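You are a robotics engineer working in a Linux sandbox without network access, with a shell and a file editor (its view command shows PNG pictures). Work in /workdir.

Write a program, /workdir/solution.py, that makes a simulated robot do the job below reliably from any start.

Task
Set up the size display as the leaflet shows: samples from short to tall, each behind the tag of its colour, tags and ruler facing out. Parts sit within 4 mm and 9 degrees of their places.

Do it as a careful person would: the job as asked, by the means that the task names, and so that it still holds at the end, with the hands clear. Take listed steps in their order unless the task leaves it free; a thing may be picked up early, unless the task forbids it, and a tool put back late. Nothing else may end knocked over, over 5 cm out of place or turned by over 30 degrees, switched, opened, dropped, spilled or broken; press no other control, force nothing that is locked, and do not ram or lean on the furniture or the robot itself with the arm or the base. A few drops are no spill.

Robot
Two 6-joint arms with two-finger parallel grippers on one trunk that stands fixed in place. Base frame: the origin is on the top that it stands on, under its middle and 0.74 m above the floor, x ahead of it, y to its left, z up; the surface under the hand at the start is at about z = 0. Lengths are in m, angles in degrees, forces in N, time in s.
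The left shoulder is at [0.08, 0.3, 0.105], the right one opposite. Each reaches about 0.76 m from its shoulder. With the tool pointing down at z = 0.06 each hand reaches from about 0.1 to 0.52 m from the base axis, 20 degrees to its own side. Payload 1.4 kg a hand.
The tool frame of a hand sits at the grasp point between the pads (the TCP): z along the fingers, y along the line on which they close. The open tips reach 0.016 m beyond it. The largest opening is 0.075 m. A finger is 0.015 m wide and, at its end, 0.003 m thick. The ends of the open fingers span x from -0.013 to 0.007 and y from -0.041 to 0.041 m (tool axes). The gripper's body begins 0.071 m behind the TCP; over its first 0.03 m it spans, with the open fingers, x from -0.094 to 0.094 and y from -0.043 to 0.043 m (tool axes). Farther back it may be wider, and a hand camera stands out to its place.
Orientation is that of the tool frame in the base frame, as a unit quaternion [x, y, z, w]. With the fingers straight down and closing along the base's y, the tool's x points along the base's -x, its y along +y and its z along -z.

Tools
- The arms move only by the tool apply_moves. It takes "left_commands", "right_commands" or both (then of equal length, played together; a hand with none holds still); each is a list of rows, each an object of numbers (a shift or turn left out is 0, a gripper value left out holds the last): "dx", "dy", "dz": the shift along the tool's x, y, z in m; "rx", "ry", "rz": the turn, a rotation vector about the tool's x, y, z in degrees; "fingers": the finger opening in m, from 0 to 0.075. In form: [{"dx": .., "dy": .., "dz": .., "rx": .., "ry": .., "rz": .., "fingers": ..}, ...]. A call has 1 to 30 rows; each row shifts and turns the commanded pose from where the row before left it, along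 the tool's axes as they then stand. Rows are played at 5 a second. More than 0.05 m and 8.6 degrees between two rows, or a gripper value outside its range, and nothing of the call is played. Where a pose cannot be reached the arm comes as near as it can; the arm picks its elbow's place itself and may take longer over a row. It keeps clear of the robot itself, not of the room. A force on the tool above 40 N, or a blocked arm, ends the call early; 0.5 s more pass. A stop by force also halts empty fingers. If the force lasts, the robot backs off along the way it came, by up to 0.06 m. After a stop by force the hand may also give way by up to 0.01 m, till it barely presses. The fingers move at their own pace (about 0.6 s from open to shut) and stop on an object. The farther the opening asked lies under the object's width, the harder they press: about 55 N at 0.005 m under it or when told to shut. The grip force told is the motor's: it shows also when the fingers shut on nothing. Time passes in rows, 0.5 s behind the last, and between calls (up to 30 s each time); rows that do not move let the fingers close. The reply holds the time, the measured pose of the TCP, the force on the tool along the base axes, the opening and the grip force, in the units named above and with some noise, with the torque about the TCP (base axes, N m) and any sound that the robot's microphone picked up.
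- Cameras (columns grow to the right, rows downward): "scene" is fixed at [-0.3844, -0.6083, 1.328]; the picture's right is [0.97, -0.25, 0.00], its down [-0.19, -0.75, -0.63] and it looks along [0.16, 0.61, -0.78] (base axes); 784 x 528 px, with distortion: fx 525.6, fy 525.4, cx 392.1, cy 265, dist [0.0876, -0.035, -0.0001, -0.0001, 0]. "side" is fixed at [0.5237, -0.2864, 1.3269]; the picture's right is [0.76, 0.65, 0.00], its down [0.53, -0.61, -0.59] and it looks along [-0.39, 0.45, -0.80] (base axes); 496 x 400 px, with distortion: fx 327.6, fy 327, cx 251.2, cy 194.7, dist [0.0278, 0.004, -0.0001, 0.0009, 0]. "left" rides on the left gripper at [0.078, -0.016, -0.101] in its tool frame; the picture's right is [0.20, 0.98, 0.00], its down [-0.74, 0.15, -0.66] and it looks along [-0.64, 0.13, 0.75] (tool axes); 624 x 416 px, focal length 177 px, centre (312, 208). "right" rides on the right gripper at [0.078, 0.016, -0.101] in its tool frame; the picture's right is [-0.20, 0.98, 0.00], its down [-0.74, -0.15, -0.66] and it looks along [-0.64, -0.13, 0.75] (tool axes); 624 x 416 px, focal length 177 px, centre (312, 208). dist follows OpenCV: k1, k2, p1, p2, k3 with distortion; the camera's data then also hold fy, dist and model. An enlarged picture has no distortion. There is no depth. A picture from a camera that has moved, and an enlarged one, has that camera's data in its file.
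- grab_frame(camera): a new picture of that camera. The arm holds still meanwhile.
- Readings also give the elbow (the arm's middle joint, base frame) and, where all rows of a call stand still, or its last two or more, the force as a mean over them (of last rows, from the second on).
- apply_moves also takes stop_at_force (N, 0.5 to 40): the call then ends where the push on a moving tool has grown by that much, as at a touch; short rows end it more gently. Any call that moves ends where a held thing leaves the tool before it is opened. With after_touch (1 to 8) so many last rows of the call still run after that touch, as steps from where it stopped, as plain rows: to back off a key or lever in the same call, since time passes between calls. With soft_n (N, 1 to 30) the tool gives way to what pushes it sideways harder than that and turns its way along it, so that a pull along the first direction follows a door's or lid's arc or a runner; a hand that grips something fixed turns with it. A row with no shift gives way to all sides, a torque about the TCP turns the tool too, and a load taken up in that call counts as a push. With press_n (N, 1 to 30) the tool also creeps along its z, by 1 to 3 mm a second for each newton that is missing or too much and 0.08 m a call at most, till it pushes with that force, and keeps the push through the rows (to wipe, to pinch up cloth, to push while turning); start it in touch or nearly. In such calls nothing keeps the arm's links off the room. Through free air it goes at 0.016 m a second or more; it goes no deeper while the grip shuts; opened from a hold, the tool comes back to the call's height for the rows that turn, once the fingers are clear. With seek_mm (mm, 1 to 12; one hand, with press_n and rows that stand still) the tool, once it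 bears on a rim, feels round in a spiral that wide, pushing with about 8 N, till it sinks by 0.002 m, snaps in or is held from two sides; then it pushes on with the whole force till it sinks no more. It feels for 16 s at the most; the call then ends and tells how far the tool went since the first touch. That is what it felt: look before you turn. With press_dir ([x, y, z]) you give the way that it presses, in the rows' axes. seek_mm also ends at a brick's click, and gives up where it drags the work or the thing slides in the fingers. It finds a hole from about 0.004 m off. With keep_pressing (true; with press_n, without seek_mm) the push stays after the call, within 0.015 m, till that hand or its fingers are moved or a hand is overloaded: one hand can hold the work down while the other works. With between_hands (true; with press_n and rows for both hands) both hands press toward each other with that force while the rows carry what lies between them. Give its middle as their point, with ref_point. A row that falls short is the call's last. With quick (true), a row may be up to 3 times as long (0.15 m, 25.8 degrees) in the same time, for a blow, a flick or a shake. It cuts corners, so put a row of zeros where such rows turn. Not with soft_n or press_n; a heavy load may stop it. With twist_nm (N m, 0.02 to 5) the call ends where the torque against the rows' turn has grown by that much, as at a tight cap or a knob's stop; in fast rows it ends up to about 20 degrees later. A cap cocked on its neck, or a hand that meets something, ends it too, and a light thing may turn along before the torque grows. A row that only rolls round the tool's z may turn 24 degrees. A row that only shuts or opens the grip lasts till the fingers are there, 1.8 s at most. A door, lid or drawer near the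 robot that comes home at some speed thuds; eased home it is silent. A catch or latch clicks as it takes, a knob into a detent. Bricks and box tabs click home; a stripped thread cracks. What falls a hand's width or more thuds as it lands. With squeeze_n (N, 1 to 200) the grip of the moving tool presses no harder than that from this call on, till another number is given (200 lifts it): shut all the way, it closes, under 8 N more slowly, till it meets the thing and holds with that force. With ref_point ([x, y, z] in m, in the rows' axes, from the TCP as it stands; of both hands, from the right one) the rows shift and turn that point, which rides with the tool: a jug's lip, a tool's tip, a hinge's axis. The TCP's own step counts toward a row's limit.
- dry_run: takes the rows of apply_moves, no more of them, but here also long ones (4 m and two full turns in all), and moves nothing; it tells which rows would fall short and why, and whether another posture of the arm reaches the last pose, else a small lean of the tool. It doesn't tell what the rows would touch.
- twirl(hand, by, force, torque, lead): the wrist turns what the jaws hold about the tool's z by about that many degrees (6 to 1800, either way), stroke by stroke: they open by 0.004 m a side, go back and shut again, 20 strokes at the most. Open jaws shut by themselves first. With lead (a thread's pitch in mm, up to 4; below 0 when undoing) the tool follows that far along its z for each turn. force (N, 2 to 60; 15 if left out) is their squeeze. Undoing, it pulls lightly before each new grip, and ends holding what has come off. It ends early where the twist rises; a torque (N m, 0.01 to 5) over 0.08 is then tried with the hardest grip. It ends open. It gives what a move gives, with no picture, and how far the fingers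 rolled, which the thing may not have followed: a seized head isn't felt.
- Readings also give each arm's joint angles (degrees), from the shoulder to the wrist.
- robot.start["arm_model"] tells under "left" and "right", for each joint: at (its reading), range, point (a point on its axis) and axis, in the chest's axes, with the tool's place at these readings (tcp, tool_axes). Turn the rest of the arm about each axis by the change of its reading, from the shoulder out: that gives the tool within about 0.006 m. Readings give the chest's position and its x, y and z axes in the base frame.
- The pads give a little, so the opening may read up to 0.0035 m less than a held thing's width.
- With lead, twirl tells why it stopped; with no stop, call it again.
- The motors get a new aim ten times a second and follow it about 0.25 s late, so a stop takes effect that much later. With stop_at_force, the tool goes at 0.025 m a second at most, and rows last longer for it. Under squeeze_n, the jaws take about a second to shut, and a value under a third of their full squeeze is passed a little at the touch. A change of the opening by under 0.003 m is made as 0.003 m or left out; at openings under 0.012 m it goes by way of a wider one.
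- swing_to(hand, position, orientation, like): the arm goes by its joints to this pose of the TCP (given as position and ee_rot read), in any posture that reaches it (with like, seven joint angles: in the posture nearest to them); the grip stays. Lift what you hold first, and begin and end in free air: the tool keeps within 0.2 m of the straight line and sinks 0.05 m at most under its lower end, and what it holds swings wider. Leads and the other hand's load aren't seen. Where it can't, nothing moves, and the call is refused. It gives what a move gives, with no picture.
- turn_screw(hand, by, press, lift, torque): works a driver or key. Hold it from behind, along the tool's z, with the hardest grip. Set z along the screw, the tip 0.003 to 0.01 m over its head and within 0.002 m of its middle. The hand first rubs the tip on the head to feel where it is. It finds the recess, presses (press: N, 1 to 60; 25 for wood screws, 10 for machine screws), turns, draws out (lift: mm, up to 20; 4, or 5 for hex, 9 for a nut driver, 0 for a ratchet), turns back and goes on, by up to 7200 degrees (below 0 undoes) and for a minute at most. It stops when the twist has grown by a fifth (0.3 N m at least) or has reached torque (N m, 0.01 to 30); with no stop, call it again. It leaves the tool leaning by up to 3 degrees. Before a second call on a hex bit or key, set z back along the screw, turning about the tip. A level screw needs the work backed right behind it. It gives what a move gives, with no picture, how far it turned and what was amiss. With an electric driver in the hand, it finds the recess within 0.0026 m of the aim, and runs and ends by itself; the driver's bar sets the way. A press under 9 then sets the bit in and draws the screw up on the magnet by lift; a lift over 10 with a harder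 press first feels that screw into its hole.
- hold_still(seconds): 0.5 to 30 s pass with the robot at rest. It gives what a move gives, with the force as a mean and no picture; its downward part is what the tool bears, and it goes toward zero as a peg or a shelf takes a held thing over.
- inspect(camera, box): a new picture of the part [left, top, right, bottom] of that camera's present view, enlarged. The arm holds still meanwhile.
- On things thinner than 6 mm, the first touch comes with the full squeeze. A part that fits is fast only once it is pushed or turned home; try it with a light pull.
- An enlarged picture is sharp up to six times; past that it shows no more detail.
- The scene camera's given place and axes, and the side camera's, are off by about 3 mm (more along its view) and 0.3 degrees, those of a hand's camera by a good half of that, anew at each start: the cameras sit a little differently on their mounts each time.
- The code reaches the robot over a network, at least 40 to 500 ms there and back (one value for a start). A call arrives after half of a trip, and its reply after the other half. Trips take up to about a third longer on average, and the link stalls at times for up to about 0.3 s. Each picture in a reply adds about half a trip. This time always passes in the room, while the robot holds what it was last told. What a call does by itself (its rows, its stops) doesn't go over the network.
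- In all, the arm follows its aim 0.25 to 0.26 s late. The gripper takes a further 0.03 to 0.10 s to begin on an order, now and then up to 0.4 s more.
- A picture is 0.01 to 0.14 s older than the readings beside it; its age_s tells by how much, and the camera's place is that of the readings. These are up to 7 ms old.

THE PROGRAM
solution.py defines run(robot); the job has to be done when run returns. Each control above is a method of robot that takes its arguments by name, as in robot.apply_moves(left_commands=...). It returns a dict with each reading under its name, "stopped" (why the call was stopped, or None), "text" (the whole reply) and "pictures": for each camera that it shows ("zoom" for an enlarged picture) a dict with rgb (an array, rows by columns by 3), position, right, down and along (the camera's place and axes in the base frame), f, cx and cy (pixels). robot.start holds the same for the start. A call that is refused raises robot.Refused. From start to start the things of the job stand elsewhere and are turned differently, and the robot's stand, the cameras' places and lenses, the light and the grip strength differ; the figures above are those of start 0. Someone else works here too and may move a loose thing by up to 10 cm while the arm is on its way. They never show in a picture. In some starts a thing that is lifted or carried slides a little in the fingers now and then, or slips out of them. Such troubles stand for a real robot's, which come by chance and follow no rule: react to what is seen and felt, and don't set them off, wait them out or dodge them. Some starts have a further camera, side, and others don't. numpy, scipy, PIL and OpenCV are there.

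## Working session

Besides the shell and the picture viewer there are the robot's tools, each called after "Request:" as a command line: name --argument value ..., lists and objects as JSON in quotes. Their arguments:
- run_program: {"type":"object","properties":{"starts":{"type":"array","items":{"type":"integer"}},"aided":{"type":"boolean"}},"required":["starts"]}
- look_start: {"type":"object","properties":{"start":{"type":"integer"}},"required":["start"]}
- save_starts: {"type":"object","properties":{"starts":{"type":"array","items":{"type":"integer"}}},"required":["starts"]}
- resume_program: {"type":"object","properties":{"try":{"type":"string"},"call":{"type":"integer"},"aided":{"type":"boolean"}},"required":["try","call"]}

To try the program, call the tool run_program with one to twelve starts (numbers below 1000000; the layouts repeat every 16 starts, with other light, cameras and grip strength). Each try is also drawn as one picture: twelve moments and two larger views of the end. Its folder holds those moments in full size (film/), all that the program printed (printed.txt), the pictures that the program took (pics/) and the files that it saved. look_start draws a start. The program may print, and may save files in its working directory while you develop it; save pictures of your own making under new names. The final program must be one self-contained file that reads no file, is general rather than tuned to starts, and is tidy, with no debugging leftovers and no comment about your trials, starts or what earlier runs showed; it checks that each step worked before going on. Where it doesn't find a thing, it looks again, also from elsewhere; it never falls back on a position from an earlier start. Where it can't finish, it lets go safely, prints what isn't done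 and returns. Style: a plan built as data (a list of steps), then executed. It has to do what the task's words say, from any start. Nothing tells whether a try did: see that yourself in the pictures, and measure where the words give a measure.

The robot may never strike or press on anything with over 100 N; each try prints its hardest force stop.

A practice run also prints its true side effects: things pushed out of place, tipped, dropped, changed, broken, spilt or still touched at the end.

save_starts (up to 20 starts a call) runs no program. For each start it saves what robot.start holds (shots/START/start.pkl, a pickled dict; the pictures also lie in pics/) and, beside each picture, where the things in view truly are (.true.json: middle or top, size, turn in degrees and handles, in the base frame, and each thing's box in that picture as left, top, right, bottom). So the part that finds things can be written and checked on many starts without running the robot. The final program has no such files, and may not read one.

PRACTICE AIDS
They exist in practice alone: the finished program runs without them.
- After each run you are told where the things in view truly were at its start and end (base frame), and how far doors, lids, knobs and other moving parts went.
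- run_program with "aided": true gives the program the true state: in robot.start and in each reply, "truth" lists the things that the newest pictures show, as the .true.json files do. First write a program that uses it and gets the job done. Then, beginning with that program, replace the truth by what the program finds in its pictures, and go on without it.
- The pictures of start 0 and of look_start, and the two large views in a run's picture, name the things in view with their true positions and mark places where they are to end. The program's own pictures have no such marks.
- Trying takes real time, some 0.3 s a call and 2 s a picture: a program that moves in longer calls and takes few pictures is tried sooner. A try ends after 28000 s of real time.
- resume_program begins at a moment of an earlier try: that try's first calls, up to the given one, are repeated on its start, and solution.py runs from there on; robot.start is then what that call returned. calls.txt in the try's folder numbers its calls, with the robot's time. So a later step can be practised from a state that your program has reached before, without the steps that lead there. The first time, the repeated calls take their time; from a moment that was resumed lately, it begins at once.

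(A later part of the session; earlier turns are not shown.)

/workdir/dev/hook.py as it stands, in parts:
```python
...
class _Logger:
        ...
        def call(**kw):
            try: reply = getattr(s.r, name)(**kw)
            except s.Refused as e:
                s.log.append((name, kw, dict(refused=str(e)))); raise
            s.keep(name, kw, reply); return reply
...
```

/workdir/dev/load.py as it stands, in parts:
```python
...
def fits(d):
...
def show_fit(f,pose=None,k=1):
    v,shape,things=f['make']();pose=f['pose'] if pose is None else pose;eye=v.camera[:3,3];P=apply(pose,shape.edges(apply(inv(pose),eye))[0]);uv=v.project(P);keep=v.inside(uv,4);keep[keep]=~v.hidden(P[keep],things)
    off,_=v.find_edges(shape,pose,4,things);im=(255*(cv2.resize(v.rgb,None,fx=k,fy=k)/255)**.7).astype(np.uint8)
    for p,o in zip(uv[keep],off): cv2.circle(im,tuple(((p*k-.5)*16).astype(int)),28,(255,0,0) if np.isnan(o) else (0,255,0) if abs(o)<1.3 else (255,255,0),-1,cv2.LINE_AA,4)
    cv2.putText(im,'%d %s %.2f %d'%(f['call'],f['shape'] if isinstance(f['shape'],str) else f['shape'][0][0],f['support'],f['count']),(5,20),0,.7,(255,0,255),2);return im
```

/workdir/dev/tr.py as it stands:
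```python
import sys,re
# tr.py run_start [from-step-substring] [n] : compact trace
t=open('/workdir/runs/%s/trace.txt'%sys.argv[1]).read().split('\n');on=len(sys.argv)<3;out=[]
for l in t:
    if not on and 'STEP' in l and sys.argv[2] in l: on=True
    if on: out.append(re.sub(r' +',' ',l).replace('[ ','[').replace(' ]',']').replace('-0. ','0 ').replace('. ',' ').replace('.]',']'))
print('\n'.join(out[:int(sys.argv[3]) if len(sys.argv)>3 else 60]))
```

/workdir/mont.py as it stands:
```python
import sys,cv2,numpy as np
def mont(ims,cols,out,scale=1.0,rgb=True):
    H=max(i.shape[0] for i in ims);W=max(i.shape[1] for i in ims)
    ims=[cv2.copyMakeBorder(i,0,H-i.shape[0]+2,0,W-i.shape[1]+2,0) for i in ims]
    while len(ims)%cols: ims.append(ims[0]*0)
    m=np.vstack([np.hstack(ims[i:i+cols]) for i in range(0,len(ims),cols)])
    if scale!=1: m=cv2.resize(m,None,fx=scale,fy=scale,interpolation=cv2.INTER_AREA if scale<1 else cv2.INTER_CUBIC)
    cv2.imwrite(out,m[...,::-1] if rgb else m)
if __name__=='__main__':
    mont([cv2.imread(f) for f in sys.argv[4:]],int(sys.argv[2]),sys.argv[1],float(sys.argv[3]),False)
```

```bash
cd /workdir/dev; export OMP_NUM_THREADS=1; cat > sf.py <<'E'
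from load import *
# sf.py run call[:index] ... : overlays of single-view fits
F=fits('/workdir/runs/'+sys.argv[1]);T=[]
for a in sys.argv[2:]:
    c,_,k=a.partition(':');f=[f for f in F if f['call']==int(c)][int(k or 0)];T.append(show_fit(f))
while len(T)%2: T.append(T[0]*0)
cv2.imwrite('/workdir/tmp/a.png',np.vstack([np.hstack(T[i:i+2]) for i in range(0,len(T),2)])[...,::-1])
E
python3 sf.py 017_start64 563 568:0 647 648:1 650:0 621:1
```

```text
(no output)
```

View /workdir/tmp/a.png

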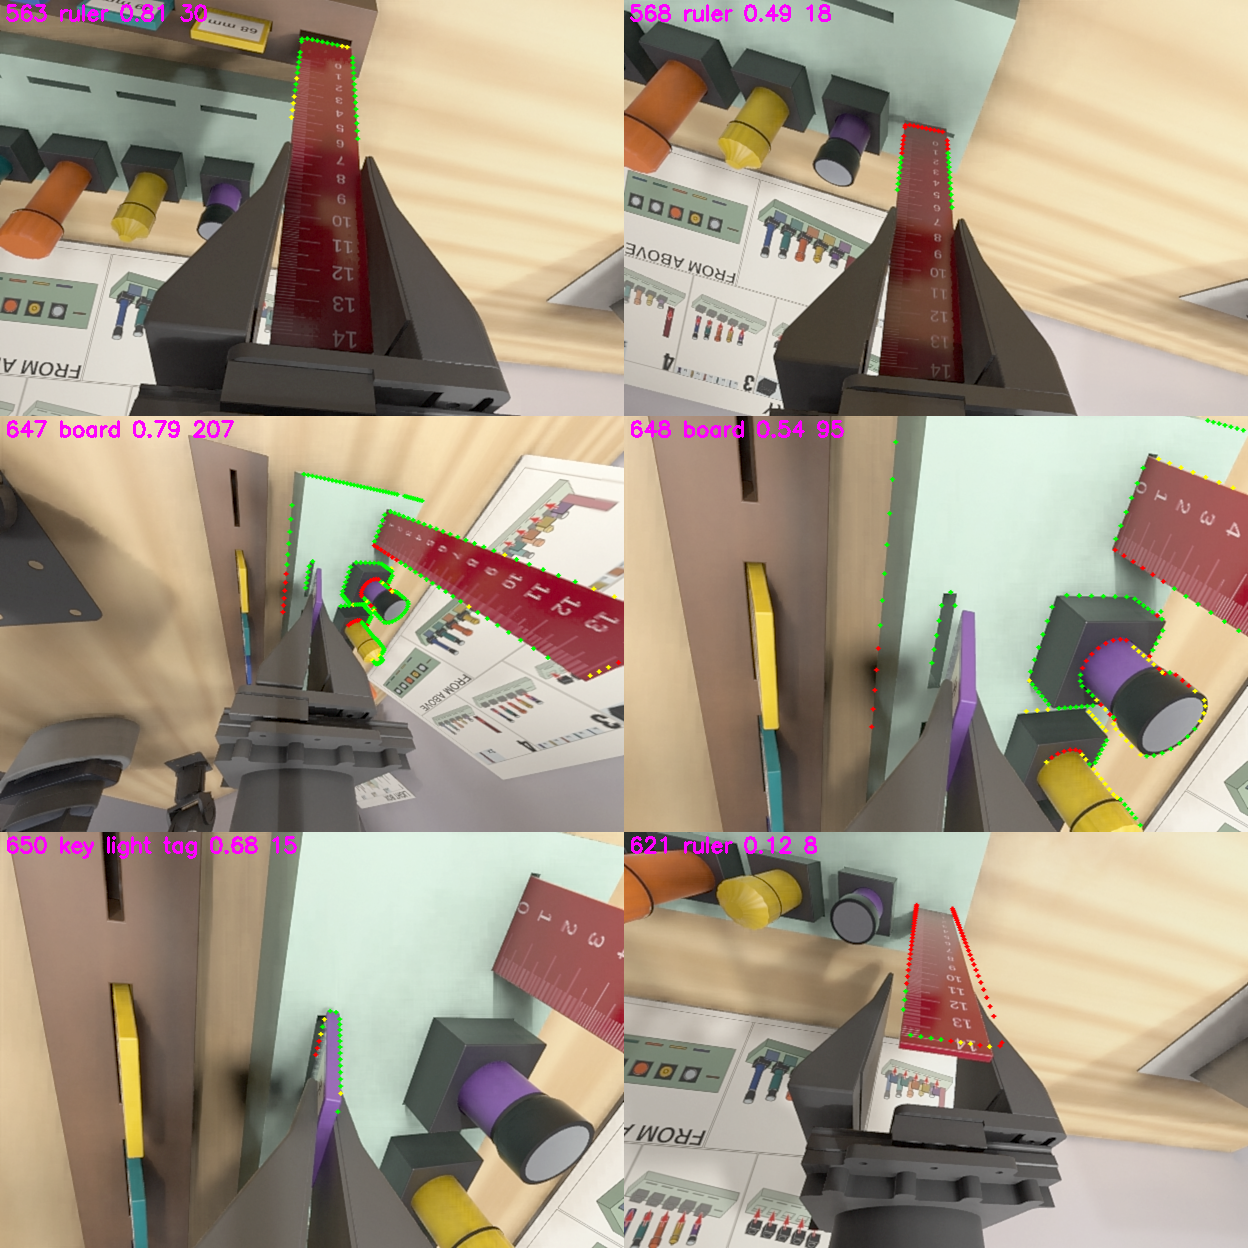

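```bash
cd /workdir; python3 dev/tr.py 017_start64 "key light's tag" 200 | grep -v "held\|entry\|wigg" | sed -n 7,62p; python3 dev/tr.py 017_start65 "penlight" 200 | grep -v "wigg" | head -48
```

```text
647 see display board 0.79 207 [-0.6 3.6 -1.7 -0.1 0.7 0.6]
648 see display board 0.54 95 [-0.3 0.1 -0.7 0 0.2 0.1]
650 see display board 0.55 90 [0.4 -0.3 -1 0 0.2 -0]
656 over [-2.8 2 1.6] [19.8 8.8 -0.1] [0 0.3 -1 0.4 -0.3 0.1]
657 dip [-3.3 1.3 -0.8] [19.2 9.5 -0.4] [0.2 1.6 0.5 -1.1 -0.5 0]
658 wall [-2.5 1 -0] [19 9.2 -0.4] [0.1 1.7 0.7 0.4 -2.4 0.1]
659 wall [-0.8 0.4 0.2] [19 9 -0.7] [0.4 1.6 0.8 0.7 -4.3 0]
660 up [-1 0.8 1.7] [0.7 0.2 0.3] [0.3 2 0.5 1 -3.7 -0.8]
661 home [-1.8 1.1 0.1] [0.5 0.3 0.2] [0.5 2.7 3 -3.1 -1.1 -1]
663 TROUBLE the key light's tag did not go in
666 see display board 0.84 220 [0.3 -0.5 1.4 -0.1 -0.2 -0.2]
667 see display board 0.54 98 [0 0.1 -0.6 0.1 0.1 0]
669 see display board 0.57 94 [-0.4 0.1 -0.2 -0.1 -0.2 -0.1]
674 over [-3.8 1.7 2.2] [20 8.9 -0] [0.3 -0.7 -0.9 0.7 -0.3 -0.5]
675 dip [-4.3 1.3 -1.3] [19.1 10 -0.6] [0.6 1.2 0.6 -1.1 -0.7 -0.3]
676 wall [-3.2 0.9 -0.8] [18.8 9.6 -0.8] [0.4 1.2 0.8 0.4 -2.6 -0.1]
677 wall [-2.3 0.7 -0.7] [18.8 9.4 -0.8] [0.5 1.3 0.9 0.7 -4.6 -0.1]
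678 up [-1.7 0.9 0.9] [0 -0.2 0.5] [0 1.4 0.9 0.6 -3.1 -0.6]
679 home [-2.8 1.8 0.4] [0.2 0.2 0.3] [0 2.2 3.4 -3.4 0.3 -0.8]
681 TROUBLE the key light's tag did not go in
684 see display board 0.83 215 [0.3 -0.2 1.3 -0.1 0.1 0]
685 see display board 0.55 98 [0 0.2 -0.6 0.2 0.1 0]
687 see display board 0.57 94 [0.1 -1.3 0.8 -0.2 -0.3 -0.4]
693 over [-4.7 1.9 -0.1] [19.9 9.4 -0] [0.4 0.1 0.1 0 0 0]
694 dip [-5.1 1.1 -5.2] [19 10 0] [0.4 0.6 0.2 -0.3 0 -0.2]
695 wall [-4 0.6 -5.6] [18.8 9.7 -0.3] [0.3 0.6 0.2 0.5 -2.5 0.1]
696 wall [-4.1 0.6 -5.8] [18.6 9.4 -0.1] [0.1 0.7 0.2 0.7 -4.5 0.2]
697 up [-3.6 0.5 -0.9] [0.3 0.4 0.2] [0.5 1.8 1.4 -0.1 -3.7 -0.8]
698 home [-4.1 0.9 -1.3] [0.3 0.5 0.1] [0.6 2.2 3 -2.9 -1.1 -1]
700 TROUBLE the key light's tag did not go in
703 see display board 0.85 222 [0.5 0.9 0 -0.1 0.1 0.3]
704 see display board 0.55 98 [-0.1 0.3 -0.5 0.3 0.1 0.1]
706 see display board 0.52 84 [-0.3 0.5 -0.9 0 -0.2 -0]
711 over [-4.2 1.8 2.1] [20 9.1 -0.3] [0.3 -0.7 -1.1 1 0.2 -0.2]
712 dip [-6.1 1.2 -1.2] [18.9 9.9 -0.3] [0.1 1.4 0.6 -1.2 0.3 -0.1]
713 wall [-3.7 0.3 -1.5] [18.5 9.7 -0.7] [0.3 1 0.9 0.2 -2.9 -0.2]
714 wall [-3.4 0.2 -1.5] [18.5 9.5 -0.8] [0.2 1.1 0.9 0.2 -4.8 0]
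715 up [-2.8 0.1 0.5] [0.2 0.5 0.2] [0.6 1.5 0.9 0.6 -3.8 -1]
716 home [-3.6 0.8 0.1] [0.4 0.5 0.3] [0.7 2.4 3.2 -3.2 -1.2 -1.2]
718 TROUBLE the key light's tag did not go in
721 see display board 0.83 214 [0 -0.6 1.1 -0.2 0.1 0.2]
722 see display board 0.54 96 [-0.1 0 -0.4 0.1 0.1 -0]
724 see display board 0.54 88 [-0.3 0.3 -0.8 0 0.2 0.2]
724 over [-4.6 1.3 1.7] [19.7 9.2 -0.1] [0 0.2 0 0.1 0.4 0.2]
725 dip [-5.7 1.3 -4.6] [18.7 10 -0.3] [-0.2 0.9 0.1 -0.3 0.4 0.3]
726 wall [-3.4 0.3 -4.8] [18.4 9.7 -0.4] [0 0.7 0.3 0.4 -2.8 0.1]
727 wall [-2.9 0.1 -4.9] [18.3 9.5 -0.6] [0 0.7 0.3 0.5 -4.6 0.3]
728 up [-2.3 -0.5 -1.1] [0.3 0.4 -0.1] [0.6 1.9 1.1 0.1 -3.8 -0.7]
729 home [-3.1 -0.2 -2.1] [0.1 0.5 0] [0.6 2 3 -2.9 -1.1 -0.9]
731 TROUBLE the key light's tag did not go in
734 see display board 0.84 219 [0.3 -0.1 1.1 -0.2 -0.1 -0.2]
735 see display board 0.56 99 [-0.1 0.1 -0.4 0.2 0.1 -0]
737 see display board 0.56 94 [0.2 -0.9 0.7 -0.1 -0.2 -0.1]
743 over [-4.5 1.9 1.3] [20 9.2 -0.2] [0.4 -0.7 -1.1 0.8 -0.6 0.3]
744 dip [-3.8 1.5 -6] [18.4 9.7 -0.4] [0.4 0 0.3 -0.2 -0.4 0.2]
745 wall [-3 1.2 -6.4] [18.2 9.3 -0.2] [0.2 0 0.3 0.9 -2.2 0.1]
428 STEP penlight
428 take penlight [301.4 -127.2 5] right 0.85 24 True
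434 see penlight 0.74 62 [3.4 1.5 -0.8 0 0 0]
440 land [0.3 -1.1 0.1 0.2 0.1 -0]
441 width 23.2 24.0
443 held 0.9 64 [0.7 -0.2 -0.4 -0.6 -0.2 0.4]
443 entry 0.07 [-7.8 -7.8 0] [12.7 -12.7 0] in tool [-0.9 0.3 0.4]
445 see display board 0.72 250 [-2.3 0.8 0.4 0 0.2 -0.3]
446 held 0.62 45 [-0.3 0.4 -1.1 0 0.2 -0]
446 see display board 0.71 248 [-0.1 0 0 0 0.1 0]
448 held 0.67 48 [-0.1 0 0.1 0 -0.1 -0]
448 see display board 0.69 232 [-0.3 -0.5 0.9 0.1 0 0.1]
453 over [3.5 3.1 2.4] [12.7 -12.6 -0.1] [0.1 -0.9 -0.5 -0.7 -0.3 -0.4]
454 dip [2.9 3.2 -4.4] [12.7 -11.8 -0.2] [0.1 0.6 -0.6 -0.7 -0.3 -0.4]
455 wall [0.4 0.2 -7.4] [12.1 -11.1 -0.8] [0.1 0.3 -0.5 0.8 -0.8 -0.2]
456 wall [-1.5 -1.3 -8.4] [11.6 -10.6 -0.9] [0 0.2 -0.3 0.7 -0.6 -0.2]
457 up [-11 -7.2 -18.3] [-1.1 1.8 -0.2] [0 1.3 -0.7 2.9 -1.5 -0.4]
458 home [-9.2 -5.3 -18.1] [0.1 -0.2 0.4] [-0.2 0.4 1.2 0.5 0.4 0.2]
462 see display board 0.67 169 [-0.1 0.5 -1.1 0.2 0.1 0]
462 see penlight 0.56 49 [2.5 2 -2.5 -0.7 3.2 0]
462 take penlight [340.3 24.6 26.6] right 0.87 24 True
464 see penlight 0.7 52 [4.5 0.9 1.7 0.5 0.1 0]
468 land [-1 -0.3 -0.1 0 -0.4 0]
469 width 23.0 24.0
471 held 0.54 38 [-0.9 -0.5 0.6 -0.4 -1 0.3]
471 held 0.5 37 [4.3 -0.3 3.3 -0.3 -4.2 0.2]
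471 entry 0.07 [-7.8 -7.8 0] [12.7 -12.7 0] in tool [-0.8 0.5 0.3]
473 see display board 0.79 324 [0.3 1.8 0.7 0.1 0.2 -0.2]
474 held 0.53 39 [-0.7 -0.2 -0.7 -0.2 0.3 0.1]
474 held 0.54 40 [0.2 -0.1 0 -0.1 -0.1 0.1]
474 see display board 0.75 302 [0.2 0.1 0.2 0 0.1 0]
476 held 0.55 40 [-1 -0.2 -0.3 -0.1 0.3 0.1]
476 held 0.59 41 [4.6 0.2 1.8 0.1 -2.7 -0.1]
476 see display board 0.73 295 [-0.3 -0.2 -0.7 0 -0.1 -0]
482 over [1.8 3.5 2] [12.7 -12.5 0.1] [0.3 -0.9 -0.7 -0.1 -0.4 -0.6]
483 dip [2.9 3.9 -3.3] [12.7 -12 0.1] [0.2 0.7 -0.8 -0.1 -0.4 -0.5]
484 wall [-1 -1.5 -6] [11.7 -11.2 -0.7] [0.2 0.5 -0.7 0.5 -0.4 -0.3]
485 wall [-3.2 -1.4 -6.6] [11.7 -10.8 -0.7] [0.2 0.4 -0.5 0.3 -0.5 -0.3]
486 up [-12.7 -11.4 -8.5] [-1.4 1.3 -0.6] [0.2 1.9 0 2 -1.2 -0.1]
487 home [-12 -9.8 -9.1] [0.3 -1 0.5] [-0.2 1.6 1.3 -0.5 0.6 -0]
489 TROUBLE the penlight did not go in
490 entry 0.07 [-7.8 -7.8 0] [12.7 -12.7 0] in tool [-0.8 0.5 0.3]
492 see display board 0.8 332 [0.5 -0.4 0.9 0.1 -0.1 0]
493 held 0.44 36 [0.4 -0.1 -0.2 0.3 0.2 -0.2]
493 held 0.51 39 [-1.1 0.1 -2.3 0.2 5.3 -0.1]
493 see display board 0.72 285 [0.3 0 0.2 -0.1 0 0]
495 held 0.56 44 [-0.6 0 -0.6 0 0.4 0]
495 held 0.56 44 [-0.1 0 -1.2 0 0.1 0]
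```

```bash
cd /workdir; ls; ls src dev runs 2>/dev/null; wc -l src/*.py; cat build.py
```

```text
build.py
dev
exp
lib.py
mont.py
pics
runs
shots
solution.py
src
start0
tmp
dev:
dry.py
dry2.py
exp1.py
exp2.py
exp3.py
hook.py
load.py
selfcol.py
sf.py
survey.py
t_cal.py
t_col.py
t_fake.py
t_k.py
t_lag.py
t_leaf.py
t_ortho.py
t_plan.py
t_print.py
t_rack.py
t_rack2.py
t_scene.py
t_see.py
t_still.py
t_why.py
t_why2.py
t_why3.py
t_why4.py
tr.py

runs:
002_start1
003_start0
004_start1
005_start1
006_start0
006_start12
006_start17
006_start18
006_start5
007_start1
008_start12
009_start20
010_start32
010_start33
010_start34
010_start35
010_start37
010_start38
010_start39
010_start40
011_start36
011_start41
011_start42
011_start43
011_start44
011_start45
011_start46
011_start47
012_start8
013_start8
014_start48
014_start49
014_start57
014_start61
015_start49
015_start57
015_start61
015_start62
016_start0
016_start1
017_start64
017_start65
017_start70
017_start73

src:
00_head.py
10_geometry.py
20_arm.py
30_shapes.py
40_vision.py
45_search.py
50_calibration.py
55_scene.py
60_planner.py
70_worker.py
80_plan.py
   34 src/00_head.py
   66 src/10_geometry.py
  193 src/20_arm.py
  202 src/30_shapes.py
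  181 src/40_vision.py
  117 src/45_search.py
   79 src/50_calibration.py
  169 src/55_scene.py
  308 src/60_planner.py
  303 src/70_worker.py
   36 src/80_plan.py
 1688 total
#!/usr/bin/env python3
"""build.py [dev-file ...]: lib.py = src/*; solution.py = src/* (+ dev files appended)"""
import glob,sys
src='\n\n'.join(open(f).read() for f in sorted(glob.glob('/workdir/src/*.py')))
open('/workdir/lib.py','w').write(src)
open('/workdir/solution.py','w').write(src+''.join('\n\n'+open(f).read() for f in sys.argv[1:]))
print(src.count('\n'),'lines')
```

```bash
cd /workdir; cat src/00_head.py src/10_geometry.py src/20_arm.py src/30_shapes.py
```

```text
"""Set up the size display: plinths, samples from short to tall, ruler and tags.

The hand cameras find the things and, from views of the board, the errors of the arms' readings.
Every part is then looked at, taken, measured in the hand, fitted into its seat and checked.
Lengths are in m and angles in radians; a frame is a 4 x 4 matrix.
"""
import itertools
from dataclasses import dataclass, field
from functools import cache, cached_property, reduce

import cv2
import numpy as np
from scipy import ndimage
from scipy.optimize import least_squares, linear_sum_assignment
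from scipy.sparse.csgraph import dijkstra
from scipy.spatial import ConvexHull
from scipy.spatial.transform import Rotation

MM = 1e-3
DEG = np.pi / 180
X, Y, Z = 0, 1, 2
U = np.array([MM] * 3 + [DEG] * 3)  # dbg


class Failed(Exception):
    """A step did not work; the message says why."""


class Lost(Failed):
    """A thing is not where it was thought to be."""

    def __init__(self, thing):
        super().__init__(f"the {thing.name} is not where it was")
        self.thing = thing
# ---------------------------------------------------------------- geometry

def shift(x=0.0, y=0.0, z=0.0):
    T = np.tile(np.eye(4), np.broadcast(x, y, z).shape + (1, 1))
    T[..., X, 3], T[..., Y, 3], T[..., Z, 3] = x, y, z
    return T


def turn(axis, angle):
    T = np.tile(np.eye(4), np.shape(angle) + (1, 1))
    i, j = (axis + 1) % 3, (axis + 2) % 3
    T[..., i, i] = T[..., j, j] = np.cos(angle)
    T[..., j, i], T[..., i, j] = np.sin(angle), -np.sin(angle)
    return T


def standing(x, y, yaw=0.0, z=0.0):
    return shift(x, y, z) @ turn(Z, yaw)


def inv(T):
    return np.linalg.inv(T)


def twist(v):
    """The frame for a shift and a rotation vector."""
    v = np.asarray(v, float)
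    T = shift(v[..., 0], v[..., 1], v[..., 2])
    T[..., :3, :3] = Rotation.from_rotvec(v[..., 3:].reshape(-1, 3)).as_matrix().reshape(v.shape[:-1] + (3, 3))
    return T


def untwist(T):
    angles = Rotation.from_matrix(T[..., :3, :3].reshape(-1, 3, 3)).as_rotvec()
    return np.concatenate([T[..., :3, 3], angles.reshape(T.shape[:-2] + (3,))], -1)


def apply(T, points):
    return np.asarray(points) @ np.swapaxes(T[..., :3, :3], -1, -2) + (T[..., None, :3, 3] if T.ndim > 2 else T[:3, 3])


def norm(v):
    return np.sqrt(np.einsum("...i,...i", v, v))


def unit(v):
    return v / np.maximum(norm(v), 1e-12)[..., None]


def heading(T):
    return np.arctan2(T[..., Y, X], T[..., X, X])


def lean(T):
    return np.arccos(np.clip(T[..., Z, Z], -1, 1))


def ramp(value, low, high):
    return np.clip((value - low) / (high - low), 0, 1)


def spread_in(pose, deviations):
    """The covariance of a pose's twist, given six standard deviations in the frame that the pose is seen from."""
    back = pose[:3, :3].T
    carry = np.block([[back, -back @ np.cross(np.eye(3), pose[:3, 3])], [np.zeros((3, 3)), back]])
    return carry @ np.diag(np.square(deviations)) @ carry.T
# ---------------------------------------------------------------- arms

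# Joints, from the shoulder out: yaw, shoulder, elbow, pitch, side, roll.
SIDES = {"left": 1, "right": -1}
TOOL_DOWN = turn(Y, np.pi)
WRIST_TO_TCP = np.array([0.044, 0, 0.1663])
LOWEST = np.array([-146, -86, 4, -87, -86, -116.5]) * DEG
HIGHEST = np.array([146, 116, 173, 87, 86, 116.5]) * DEG
FRICTION = np.array([0.25, 0.75, 0.5, 0.52, 0.52, 0.48]) * DEG    # how far a moving joint trails its aim
STIFFNESS = np.array([80, 80, 80, 10, 10, 10])      # N m per radian
OPEN = 0.075

# The errors of an arm's readings, with their likely sizes.
OFFSET, BASE, TOOL, CAMERA, SAG, PLAY = (slice(*ends) for ends in itertools.pairwise((0, 6, 12, 15, 18, 22, 28)))
ERROR_SIZE = np.r_[np.array([1, 1, 1, 3, 3, 3]) * DEG, 3 * MM, 3 * MM, 6 * MM, np.array([1, 1, 0.3]) * DEG,
                   [3 * MM] * 3, [0.2 * DEG] * 3, np.array([0.05, 0.1, 0.5, 0.5]) * DEG, [0.1 * DEG] * 6]


def links(q):
    """The frames of upper arm, forearm, wrist and tool, seen from the foot of the arm's first joint."""
    q = np.moveaxis(q, -1, 0)
    upper = turn(Z, q[0]) @ shift(0.02) @ turn(Y, q[1])
    fore = upper @ shift(z=0.264) @ turn(Y, q[2] - np.pi / 2)
    wrist = fore @ shift(0.245, 0, 0.06) @ turn(Y, q[3] - np.pi / 2)
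    return upper, fore, wrist, wrist @ shift(z=-0.074) @ turn(X, q[4]) @ turn(Z, q[5]) @ TOOL_DOWN @ shift(*WRIST_TO_TCP)


def joints_for(tool):
    """The joints that give these tool frames (seen as in links); NaN where they are too far."""
    x, y, z = np.moveaxis(tool[..., :3, 3] - tool[..., :3, :3] @ WRIST_TO_TCP, -1, 0)
    yaw = np.arctan2(y, x)
    M = turn(Z, -yaw) @ tool @ TOOL_DOWN
    tilt = np.arctan2(M[..., X, Z], M[..., Z, Z])
    out, up = np.hypot(x, y) - 0.02 + 0.074 * np.sin(tilt), z + 0.074 * np.cos(tilt)
    upper, fore = 0.264, np.hypot(0.245, 0.06)
    with np.errstate(invalid="ignore"):
        bend = np.arccos((out ** 2 + up ** 2 - upper ** 2 - fore ** 2) / (2 * upper * fore))
    shoulder = np.arctan2(out, up) - np.arctan2(fore * np.sin(bend), upper + fore * np.cos(bend))
    elbow = bend + np.arctan2(0.06, 0.245)
    return np.stack([yaw, shoulder, elbow, tilt - shoulder - elbow + np.pi,
                     np.arcsin(np.clip(-M[..., Y, Z], -1, 1)), np.arctan2(M[..., Y, X], M[..., Y, Y])], -1)


def weight_torques(q):
    """Roughly what the arm's own weight asks of the shoulder, elbow, pitch and side joints (N m)."""
    upper, fore, wrist, _ = links(q * [0, 1, 1, 1, 1, 1])
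    hand = wrist @ shift(z=-0.074) @ turn(X, q[..., 4]) @ shift(z=-0.08)
    pitch = 7 * (hand - wrist)[..., X, 3] - 0.4 * wrist[..., X, Z]
    elbow = pitch + 17 * (wrist - fore)[..., X, 3]
    return np.stack([elbow + 28 * (fore - upper)[..., X, 3], elbow, pitch,
                     -7 * hand[..., Y, 3] * wrist[..., Z, Z]], -1)


def raised(yaw, side=0.0, roll=0.0):
    """Joint positions with the hand drawn in, high above everything on the bench."""
    return np.array([yaw, -30, 90, 85, side, roll]) * DEG


class Arm:
    """One arm. `read` and `aim` are its measured and commanded joints; `error` turns readings into true poses."""

    def __init__(self, robot, hand):
        self.robot, self.hand, self.side = robot, hand, SIDES[hand]
        self.foot = shift(0.06, 0.3 * self.side, 0.105)
        self.parked = raised(60 * self.side)
        self.error = np.zeros(len(ERROR_SIZE))
        self.gains = np.ones(3)
        self.note(robot.start)
        self.aim = self.read.copy()
        self.opening = OPEN

    def note(self, reply):
        j = np.radians(reply[f"{self.hand}_joint angles"])
        s = self.side
        tool = links(np.array([-s * j[0], j[1], j[3], j[4], s * (j[5] - np.pi / 2), s * j[6]]))[-1]
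        tool[:3, 3] = reply[f"{self.hand}_position"] - self.foot[:3, 3]
        self.read = joints_for(tool)
        self.width = reply[f"{self.hand}_width"]

    def true_links(self, q, pull=0.0, error=None):
        """The links in the base frame for these readings; `pull` is the aim's lead over them."""
        error = self.error if error is None else error
        true = q + error[..., OFFSET] + error[..., PLAY] * np.clip(pull / FRICTION, -1, 1)
        true[..., 1:5] += error[..., SAG] * weight_torques(q)
        foot = self.foot @ twist(error[..., BASE])
        *arm, tool = (foot @ link for link in links(true))
        return *arm, tool @ shift(*np.moveaxis(error[..., TOOL], -1, 0))

    def mount(self, error=None):
        """The camera's frame in the tool's."""
        return MOUNTS[self.hand] @ twist(np.r_[0, 0, 0, (self.error if error is None else error)[CAMERA]])

    def tool(self, q=None):
        if q is None:
            return self.true_links(self.read, self.aim - self.read)[-1]
        return self.true_links(q)[-1]

    def solve(self, tool):
        """The readings at which the tool truly has these poses; NaN where it can't."""
        true = joints_for(inv(self.foot @ twist(self.error[BASE])) @ tool @ shift(*-self.error[TOOL]))
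        q = true - self.error[OFFSET]
        q[..., 1:5] -= self.error[SAG] * weight_torques(q)
        return np.where(((q > LOWEST) & (q < HIGHEST)).all(-1, keepdims=True), q, np.nan)

    def play(self, aims, fingers=None, **options):
        """Send one row for each aim, or more where a step is too long for one."""
        aims = np.vstack([self.aim, aims])
        while True:
            tools = links(aims)[-1]
            steps = untwist(inv(tools[:-1]) @ tools[1:])
            long = np.flatnonzero((norm(steps[:, :3]) > 0.045) | (norm(steps[:, 3:]) > 8.3 * DEG))
            if not len(long):
                break
            aims = np.insert(aims, long + 1, (aims[long] + aims[long + 1]) / 2, axis=0)
        rows = [dict(zip(("dx", "dy", "dz", "rx", "ry", "rz"), map(float, step / [1, 1, 1, DEG, DEG, DEG])))
                for step in steps]
        if fingers is not None:
            rows[0]["fingers"] = self.opening = float(np.clip(fingers, 0, OPEN))
        for first in range(0, len(rows), 30):
            reply = self.robot.apply_moves(**{f"{self.hand}_commands": rows[first:first + 30]}, **options)
            self.note(reply)
            if reply["stopped"] or any("out of reach" in key for key in reply):
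                self.aim = self.read.copy()
                raise Failed(f"the {self.hand} arm stopped short ({reply['stopped'] or 'out of reach'})")
        self.aim = aims[-1]
        return reply

    def follow(self, path, push=0.0, **options):
        """Pass through these joint positions, a row each, with the aim ahead by the joints' friction and the push."""
        if np.isnan(path).any():
            raise Failed(f"the {self.hand} arm cannot reach")
        lag, aims = np.clip((self.aim - self.read - push) / FRICTION, -1, 1), []
        for q, step in zip(path, np.diff(path, axis=0, prepend=self.read[None])):
            lag = np.clip(lag + step / (0.02 * DEG), -1, 1)
            aims.append(q + lag * FRICTION + push)
        return self.play(aims + aims[-1:], **options)

    def travel(self, waypoints, pace=1.0, **options):
        """Go through these joint positions, easing in and out."""
        corners = np.vstack([self.read, waypoints])
        cost = np.abs(np.diff(corners, axis=0)) * np.array([1.6, 1.6, 1.4, 1, 1, 0.8]) / (7 * DEG * pace)
        along = np.r_[0, np.cumsum(norm(cost) + 1e-9)]
        t = np.linspace(0, 1, int(along[-1] * 1.3) + 4)[1:]
        eased = along[-1] * (t - 0.45 * np.sin(2 * np.pi * t) / np.pi)
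        return self.follow(np.stack([np.interp(eased, along, joint) for joint in corners.T], -1), **options)

    def levers(self, point):
        """How a point of the tool moves with each joint."""
        return (apply(self.tool(self.read + 1e-6 * np.eye(6)), [point])[:, 0] - apply(self.tool(self.read), point)) / 1e-6

    def glide(self, tool, speed=0.03, point=(0, 0, 0), force=(0, 0, 0)):
        """Go straight to a pose nearby, turning about a point of the tool, which pushes with this force."""
        start = self.tool(self.read) @ shift(*point)
        step = untwist(inv(start) @ tool @ shift(*point))
        t = np.linspace(0, 1, int(max(norm(step[:3]), 0.15 * norm(step[3:])) / (0.2 * speed)) + 4)[1:]
        tools = start @ twist(np.sin(t * np.pi / 2)[:, None] * step) @ inv(shift(*point))
        return self.follow(self.solve(tools), self.levers(point) @ force / STIFFNESS)

    def creep(self, steps, point):
        """Turn some joints a little further, leaving alone those that would hardly move the point.

        Where something holds the tool back, each call adds to the push.
        """
        moving = np.abs(steps) * np.maximum(norm(self.levers(point)), 0.06) > 0.3 * MM
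        lead = np.sign(steps) * np.maximum(np.sign(steps) * (self.aim - self.read), 0.7 * FRICTION)
        aim = np.where(moving, self.read + steps + lead, self.aim)
        return self.play([*np.linspace(self.aim, aim, 4)[1:], aim])

    def home_in(self, tool, point, tolerance):
        """Correct the pose till a point of the tool is where it should be."""
        for _ in range(6):
            if norm(apply(self.tool(), point) - apply(tool, point)) < tolerance:
                break
            steps = self.solve(tool) - self.solve(self.tool())
            if np.isnan(steps).any():
                raise Failed(f"the {self.hand} arm cannot reach")
            self.creep(steps, point)

    def nudge(self, point, way):
        """Shift a point of the tool a little, mostly by wrist and shoulder. The big joints never ease off upward."""
        levers, ease = self.levers(point), np.array([0.03, 1, 0.03, 4, 4, 0])
        steps = ease * (levers @ np.linalg.solve(levers.T * ease @ levers + 1e-5 * np.eye(3), way))
        steps[1:3] *= steps[1:3] * levers[1:3, Z] < 0
        self.creep(steps, point)

    def wiggle(self, point, force):
        """Circle the wrist a little while a point of the tool pushes harder by this force."""
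        aim = self.aim + self.levers(point) @ force / STIFFNESS
        phase = np.arange(12)[:, None] * np.pi / 2 + [0, 0, 0, 0, np.pi / 2, np.pi / 4]
        self.play([*aim + np.sin(phase) * FRICTION * [0, 0, 0, 4, 4, 2.5], aim, aim])

    def set_fingers(self, opening, **options):
        return self.play([self.aim], opening, **options)
# ---------------------------------------------------------------- shapes

# What a pixel can show. Each is one bit, so that a surface may look like several of them.
WOOD, GREEN, DARK, GREY, BROWN, RED, PURPLE, YELLOW, ORANGE, TEAL, BLUE, PRINT = (1 << bit for bit in range(12))
BLACK = DARK | GREY
UP = np.array([0.0, 0, 1])


def outside(beyond):
    """The signed distance from a box, given how far beyond it a point is along each axis."""
    return norm(np.maximum(beyond, 0)) + np.minimum(reduce(np.maximum, np.moveaxis(beyond, -1, 0)), 0)


class Solid:
    """A convex piece of a thing."""

    def __init__(self, corners, colour=0):
        self.corners, self.colour = np.array(corners, float), colour
        self.planes = np.unique(ConvexHull(self.corners).equations.round(7), axis=0)

    def distance(self, points):
        return (points @ self.planes[:, :3].T + self.planes[:, 3]).max(-1)

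    def outline(self, eye):
        return []

    def hides(self, eye, points, margin):
        """Whether the piece, grown by the margin, lies between the eye and each point."""
        at_eye = self.planes[:, :3] @ eye + self.planes[:, 3] - margin
        rate = (points - eye) @ self.planes[:, :3].T
        crossing = -at_eye / np.where(np.abs(rate) < 1e-12, 1e-12, rate)
        return np.where(rate < 0, crossing, 0).max(-1) < np.minimum(np.where(rate < 0, 1, crossing).min(-1), 1)


class Block(Solid):
    def __init__(self, length, width, bottom, top, colour):
        self.half = np.array([length, width, top - bottom]) * MM / 2
        self.middle = UP * (top + bottom) * MM / 2
        super().__init__(self.middle + self.half * list(itertools.product((-1, 1), repeat=3)), colour)

    def distance(self, points):
        return outside(np.abs(points - self.middle) - self.half)

    def outline(self, eye):
        """Points on the silhouette as the eye sees it, with the edges' directions and a way out of the piece."""
        axes, rows = np.eye(3), []
        for k, a, b in itertools.product(range(3), (-1, 1), (-1, 1)):
            first, second = a * axes[k - 1], b * axes[k - 2]
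            middle = self.middle + (first + second) * self.half
            if ((eye - middle) @ first > 0) != ((eye - middle) @ second > 0):
                count = int(np.clip(self.half[k] / (1.5 * MM), 2, 28))
                rows += [(middle + t * self.half * axes[k], axes[k], unit(first + second))
                         for t in (np.arange(count) + 0.5) / count * 1.8 - 0.9]
        return rows


class Rod(Solid):
    def __init__(self, radius, bottom, top, colour):
        self.radius, self.ends = radius * MM, (bottom * MM, top * MM)
        ring = self.radius / np.cos(np.pi / 12) * self.spokes(np.arange(12) * np.pi / 6)
        super().__init__([point + UP * z for point in ring for z in self.ends], colour)
        self.planes[:, 3] += np.where(np.abs(self.planes[:, Z]) < 0.5, 0.035 * self.radius, 0)

    @staticmethod
    def spokes(angles):
        return np.stack([np.cos(angles), np.sin(angles), np.zeros_like(angles)], -1)

    def distance(self, points):
        return outside(np.stack([norm(points[..., :2]) - self.radius,
                                 np.maximum(self.ends[0] - points[..., Z], points[..., Z] - self.ends[1])], -1))

    def outline(self, eye):
        toward = np.arctan2(eye[Y], eye[X])
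        seen = np.arccos(min(self.radius / max(norm(eye[:2]), 1e-9), 1))
        count = int(np.clip((self.ends[1] - self.ends[0]) / (3 * MM), 2, 14))
        rows = [(out * self.radius + UP * z, UP, out) for out in self.spokes(toward + np.array([-seen, seen]))
                for z in np.linspace(*self.ends, count + 2)[1:-1] if seen > 0.2]
        for z, way in zip(self.ends, (-1, 1)):
            for out in self.spokes(toward + (np.arange(24) + 0.5) * np.pi / 12):
                point = out * self.radius + UP * z
                if ((eye - point) @ out > 0) != ((eye[Z] - z) * way > 0):
                    rows.append((point, np.cross(UP, out), unit(out + way * UP)))
        return rows


def square_rim(x, y, length, width, z):
    rows = []
    for out in Rod.spokes(np.arange(4) * np.pi / 2):
        along, half = np.cross(UP, out), np.array([length, width, 0]) / 2
        steps = np.linspace(-0.75, 0.75, 6) if np.abs(along) @ half > 5 else [0]
        rows += [((np.array([x, y, z]) + (out + t * along) * half) * MM, along, out) for t in steps]
    return rows


def round_rim(radius, z):
    return [((out * radius + UP * z) * MM, np.cross(UP, out), out) for out in Rod.spokes(np.arange(24) * np.pi / 12)]


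@dataclass(eq=False)
class Shape:
    """A thing's pieces, around its upright axis with z = 0 at its foot, and the rims of the holes in its top."""
    solids: list
    rims: list = field(default_factory=list)
    turns: int = 1      # ways to stand that serve equally; 0 for a round thing
    holds: tuple = ()   # heights down to which the fingertips may come to take it (mm)

    def __post_init__(self):
        self.corners = np.vstack([solid.corners for solid in self.solids])
        self.height = self.corners[:, Z].max()
        self.radius = norm(self.corners[:, :2]).max()
        self.colour = self.solids[0].colour

    def distance(self, points):
        return np.min([solid.distance(points) for solid in self.solids], axis=0)

    @cached_property
    def skin(self):
        """Points all over the surface, some 12 mm apart."""
        left = np.vstack([a + (b - a) * t for solid in self.solids for a, b in itertools.combinations(solid.corners, 2)
                          for t in np.linspace(0, 1, int(norm(b - a) / (6 * MM)) + 2)])
        left, points = np.vstack([self.corners, left[self.distance(left) > -1 * MM]]), []
        while len(left):
            points.append(left[0])
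            left = left[norm(left - left[0]) > 12 * MM]
        return np.array(points)

    def edges(self, eye):
        """Points, directions, ways out and inner colours (0 at a rim) of the edges that the eye sees."""
        rows = [(*row, solid.colour) for solid in self.solids for row in solid.outline(eye)]
        rows += [(*row, 0) for row in self.rims if eye[Z] > self.height]
        points, along, out, colours = (np.array(column) for column in zip(*rows))
        keep = np.ones(len(points), bool)
        for solid in self.solids if len(self.solids) > 1 else ():
            keep &= ~solid.hides(eye, eye + 3 * (points + 1.0 * MM * out - eye), 0.0)
        return points[keep], along[keep], out[keep], colours[keep]


PLACES = [-85 + 53 * k for k in range(5)]      # along the board and the rack, from the ruler's end (mm)
RULER_PLACE = -135
BOARD = Shape([Block(320, 110, 0, 28, GREEN)],
              [row for x in PLACES for row in square_rim(x, 20, 37.15, 37.15, 28) + square_rim(x, -40, 37.1, 4.9, 28)]
              + square_rim(RULER_PLACE, 20, 28.9, 3.6, 28))
RACK = Shape([Block(320, 40, 0, 24, BROWN)], turns=2)
RACK_SEATS = [shift(RULER_PLACE * MM, 0, 4 * MM)] + [shift(x * MM, 0, 12 * MM) for x in PLACES]
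TRAY = Shape([Block(180, 100, 0, 20, BROWN)], turns=2)
LEAFLET = Shape([Block(420, 1, 0, 297, PRINT),     # the sheet and the easel behind it, before they lean back
                 Solid([(x * MM, y * MM, z * MM) for x in (-145, 145) for y, z in ((2, 5), (2, 292), (170, 90))])])
LEAFLET_LEAN = turn(X, -27 * DEG)
PLINTH = Shape([Block(36, 36, 0, 28, BLACK)], round_rim(11.5, 28), turns=4, holds=(14,))
RULER = Shape([Block(28, 3, 0, 165, RED)], holds=(75, 95, 115))
SAMPLES = {     # from short to tall
    "key light": Shape([Rod(11, 0, 41, PURPLE), Rod(12.9, 42, 54, BLACK)], turns=0, holds=(37,)),
    "pill capsule": Shape([Rod(11, 0, 46, YELLOW), Rod(12, 47, 59, YELLOW), Rod(4, 59, 68, YELLOW)], turns=0, holds=(43,)),
    "match case": Shape([Rod(11, 0, 64, ORANGE), Rod(14.4, 65, 83, ORANGE)], turns=0, holds=(64,)),
    "monocular": Shape([Rod(11, 0, 28, TEAL), Rod(13, 34, 76, TEAL), Rod(10.6, 76, 88, BLACK),
                        Rod(12.5, 92, 99, BLACK)], turns=0, holds=(56,)),
    "penlight": Shape([Rod(11, 0, 29, BLUE), Rod(9.5, 34, 92, BLUE), Rod(12, 102, 122, BLACK)], turns=0, holds=(101,)),
}
TAGS = {name: Shape([Block(36, 4, 0, 40, shape.colour)], holds=(20,)) for name, shape in SAMPLES.items()}

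# A finger, in mm: its outline in the tool's x and z, with its thickness there; and the gripper's body.
FINGER = [(-1, 16, 2.5), (11, 16, 2.5), (-15, 0, 4), (-33, -20, 11), (-58, -40, 19), (11, -55, 26), (-98, -53, 26),
          (-98, -70, 26), (11, -70, 26)]
FINGERS = {s: Solid([(x * MM, s * y * MM, z * MM) for x, z, thick in FINGER for y in (0, thick)]) for s in (-1, 1)}
BODY = Solid(np.array(list(itertools.product((-98, 11), (-50, 50), (-200, -62)))) * MM)
MOUNTS = {"left": twist(np.r_[np.array([77.8, -16.2, -100.6]) * MM, np.array([-34.35, -27.95, 74.72]) * DEG]),
          "right": twist(np.r_[np.array([77.9, 16.3, -99.9]) * MM, np.array([-29.5, -36.25, 96.85]) * DEG])}


@dataclass(eq=False)
class Thing:
    name: str
    shape: Shape
    pose: np.ndarray = None
    berth: float = 0.0      # extra room to leave round it

    def distance(self, points):
        return self.shape.distance(apply(inv(self.pose), points))

    def hides(self, eye, points, margin):
        back = inv(self.pose)
        return np.any([solid.hides(apply(back, eye), apply(back, points), margin) for solid in self.shape.solids], axis=0)


class Group:
    """A holder and the things that stand in it, as one shape in the holder's frame."""

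    def __init__(self, things):
        self.members = [Thing(thing.name, thing.shape, inv(things[0].pose) @ thing.pose) for thing in things]
        self.corners = np.vstack([apply(member.pose, member.shape.corners) for member in self.members])

    def edges(self, eye):
        rows = []
        for member in self.members:
            points, along, out, colours = member.shape.edges(apply(inv(member.pose), eye))
            points, along, out = apply(member.pose, points), along @ member.pose[:3, :3].T, out @ member.pose[:3, :3].T
            keep = np.ones(len(points), bool)
            for other in self.members:
                if other is not member:
                    keep &= ~other.hides(eye, points + 2 * MM * unit(eye - points), 1 * MM)
            rows.append((points[keep], along[keep], out[keep], colours[keep]))
        return [np.concatenate(column) for column in zip(*rows)]
```

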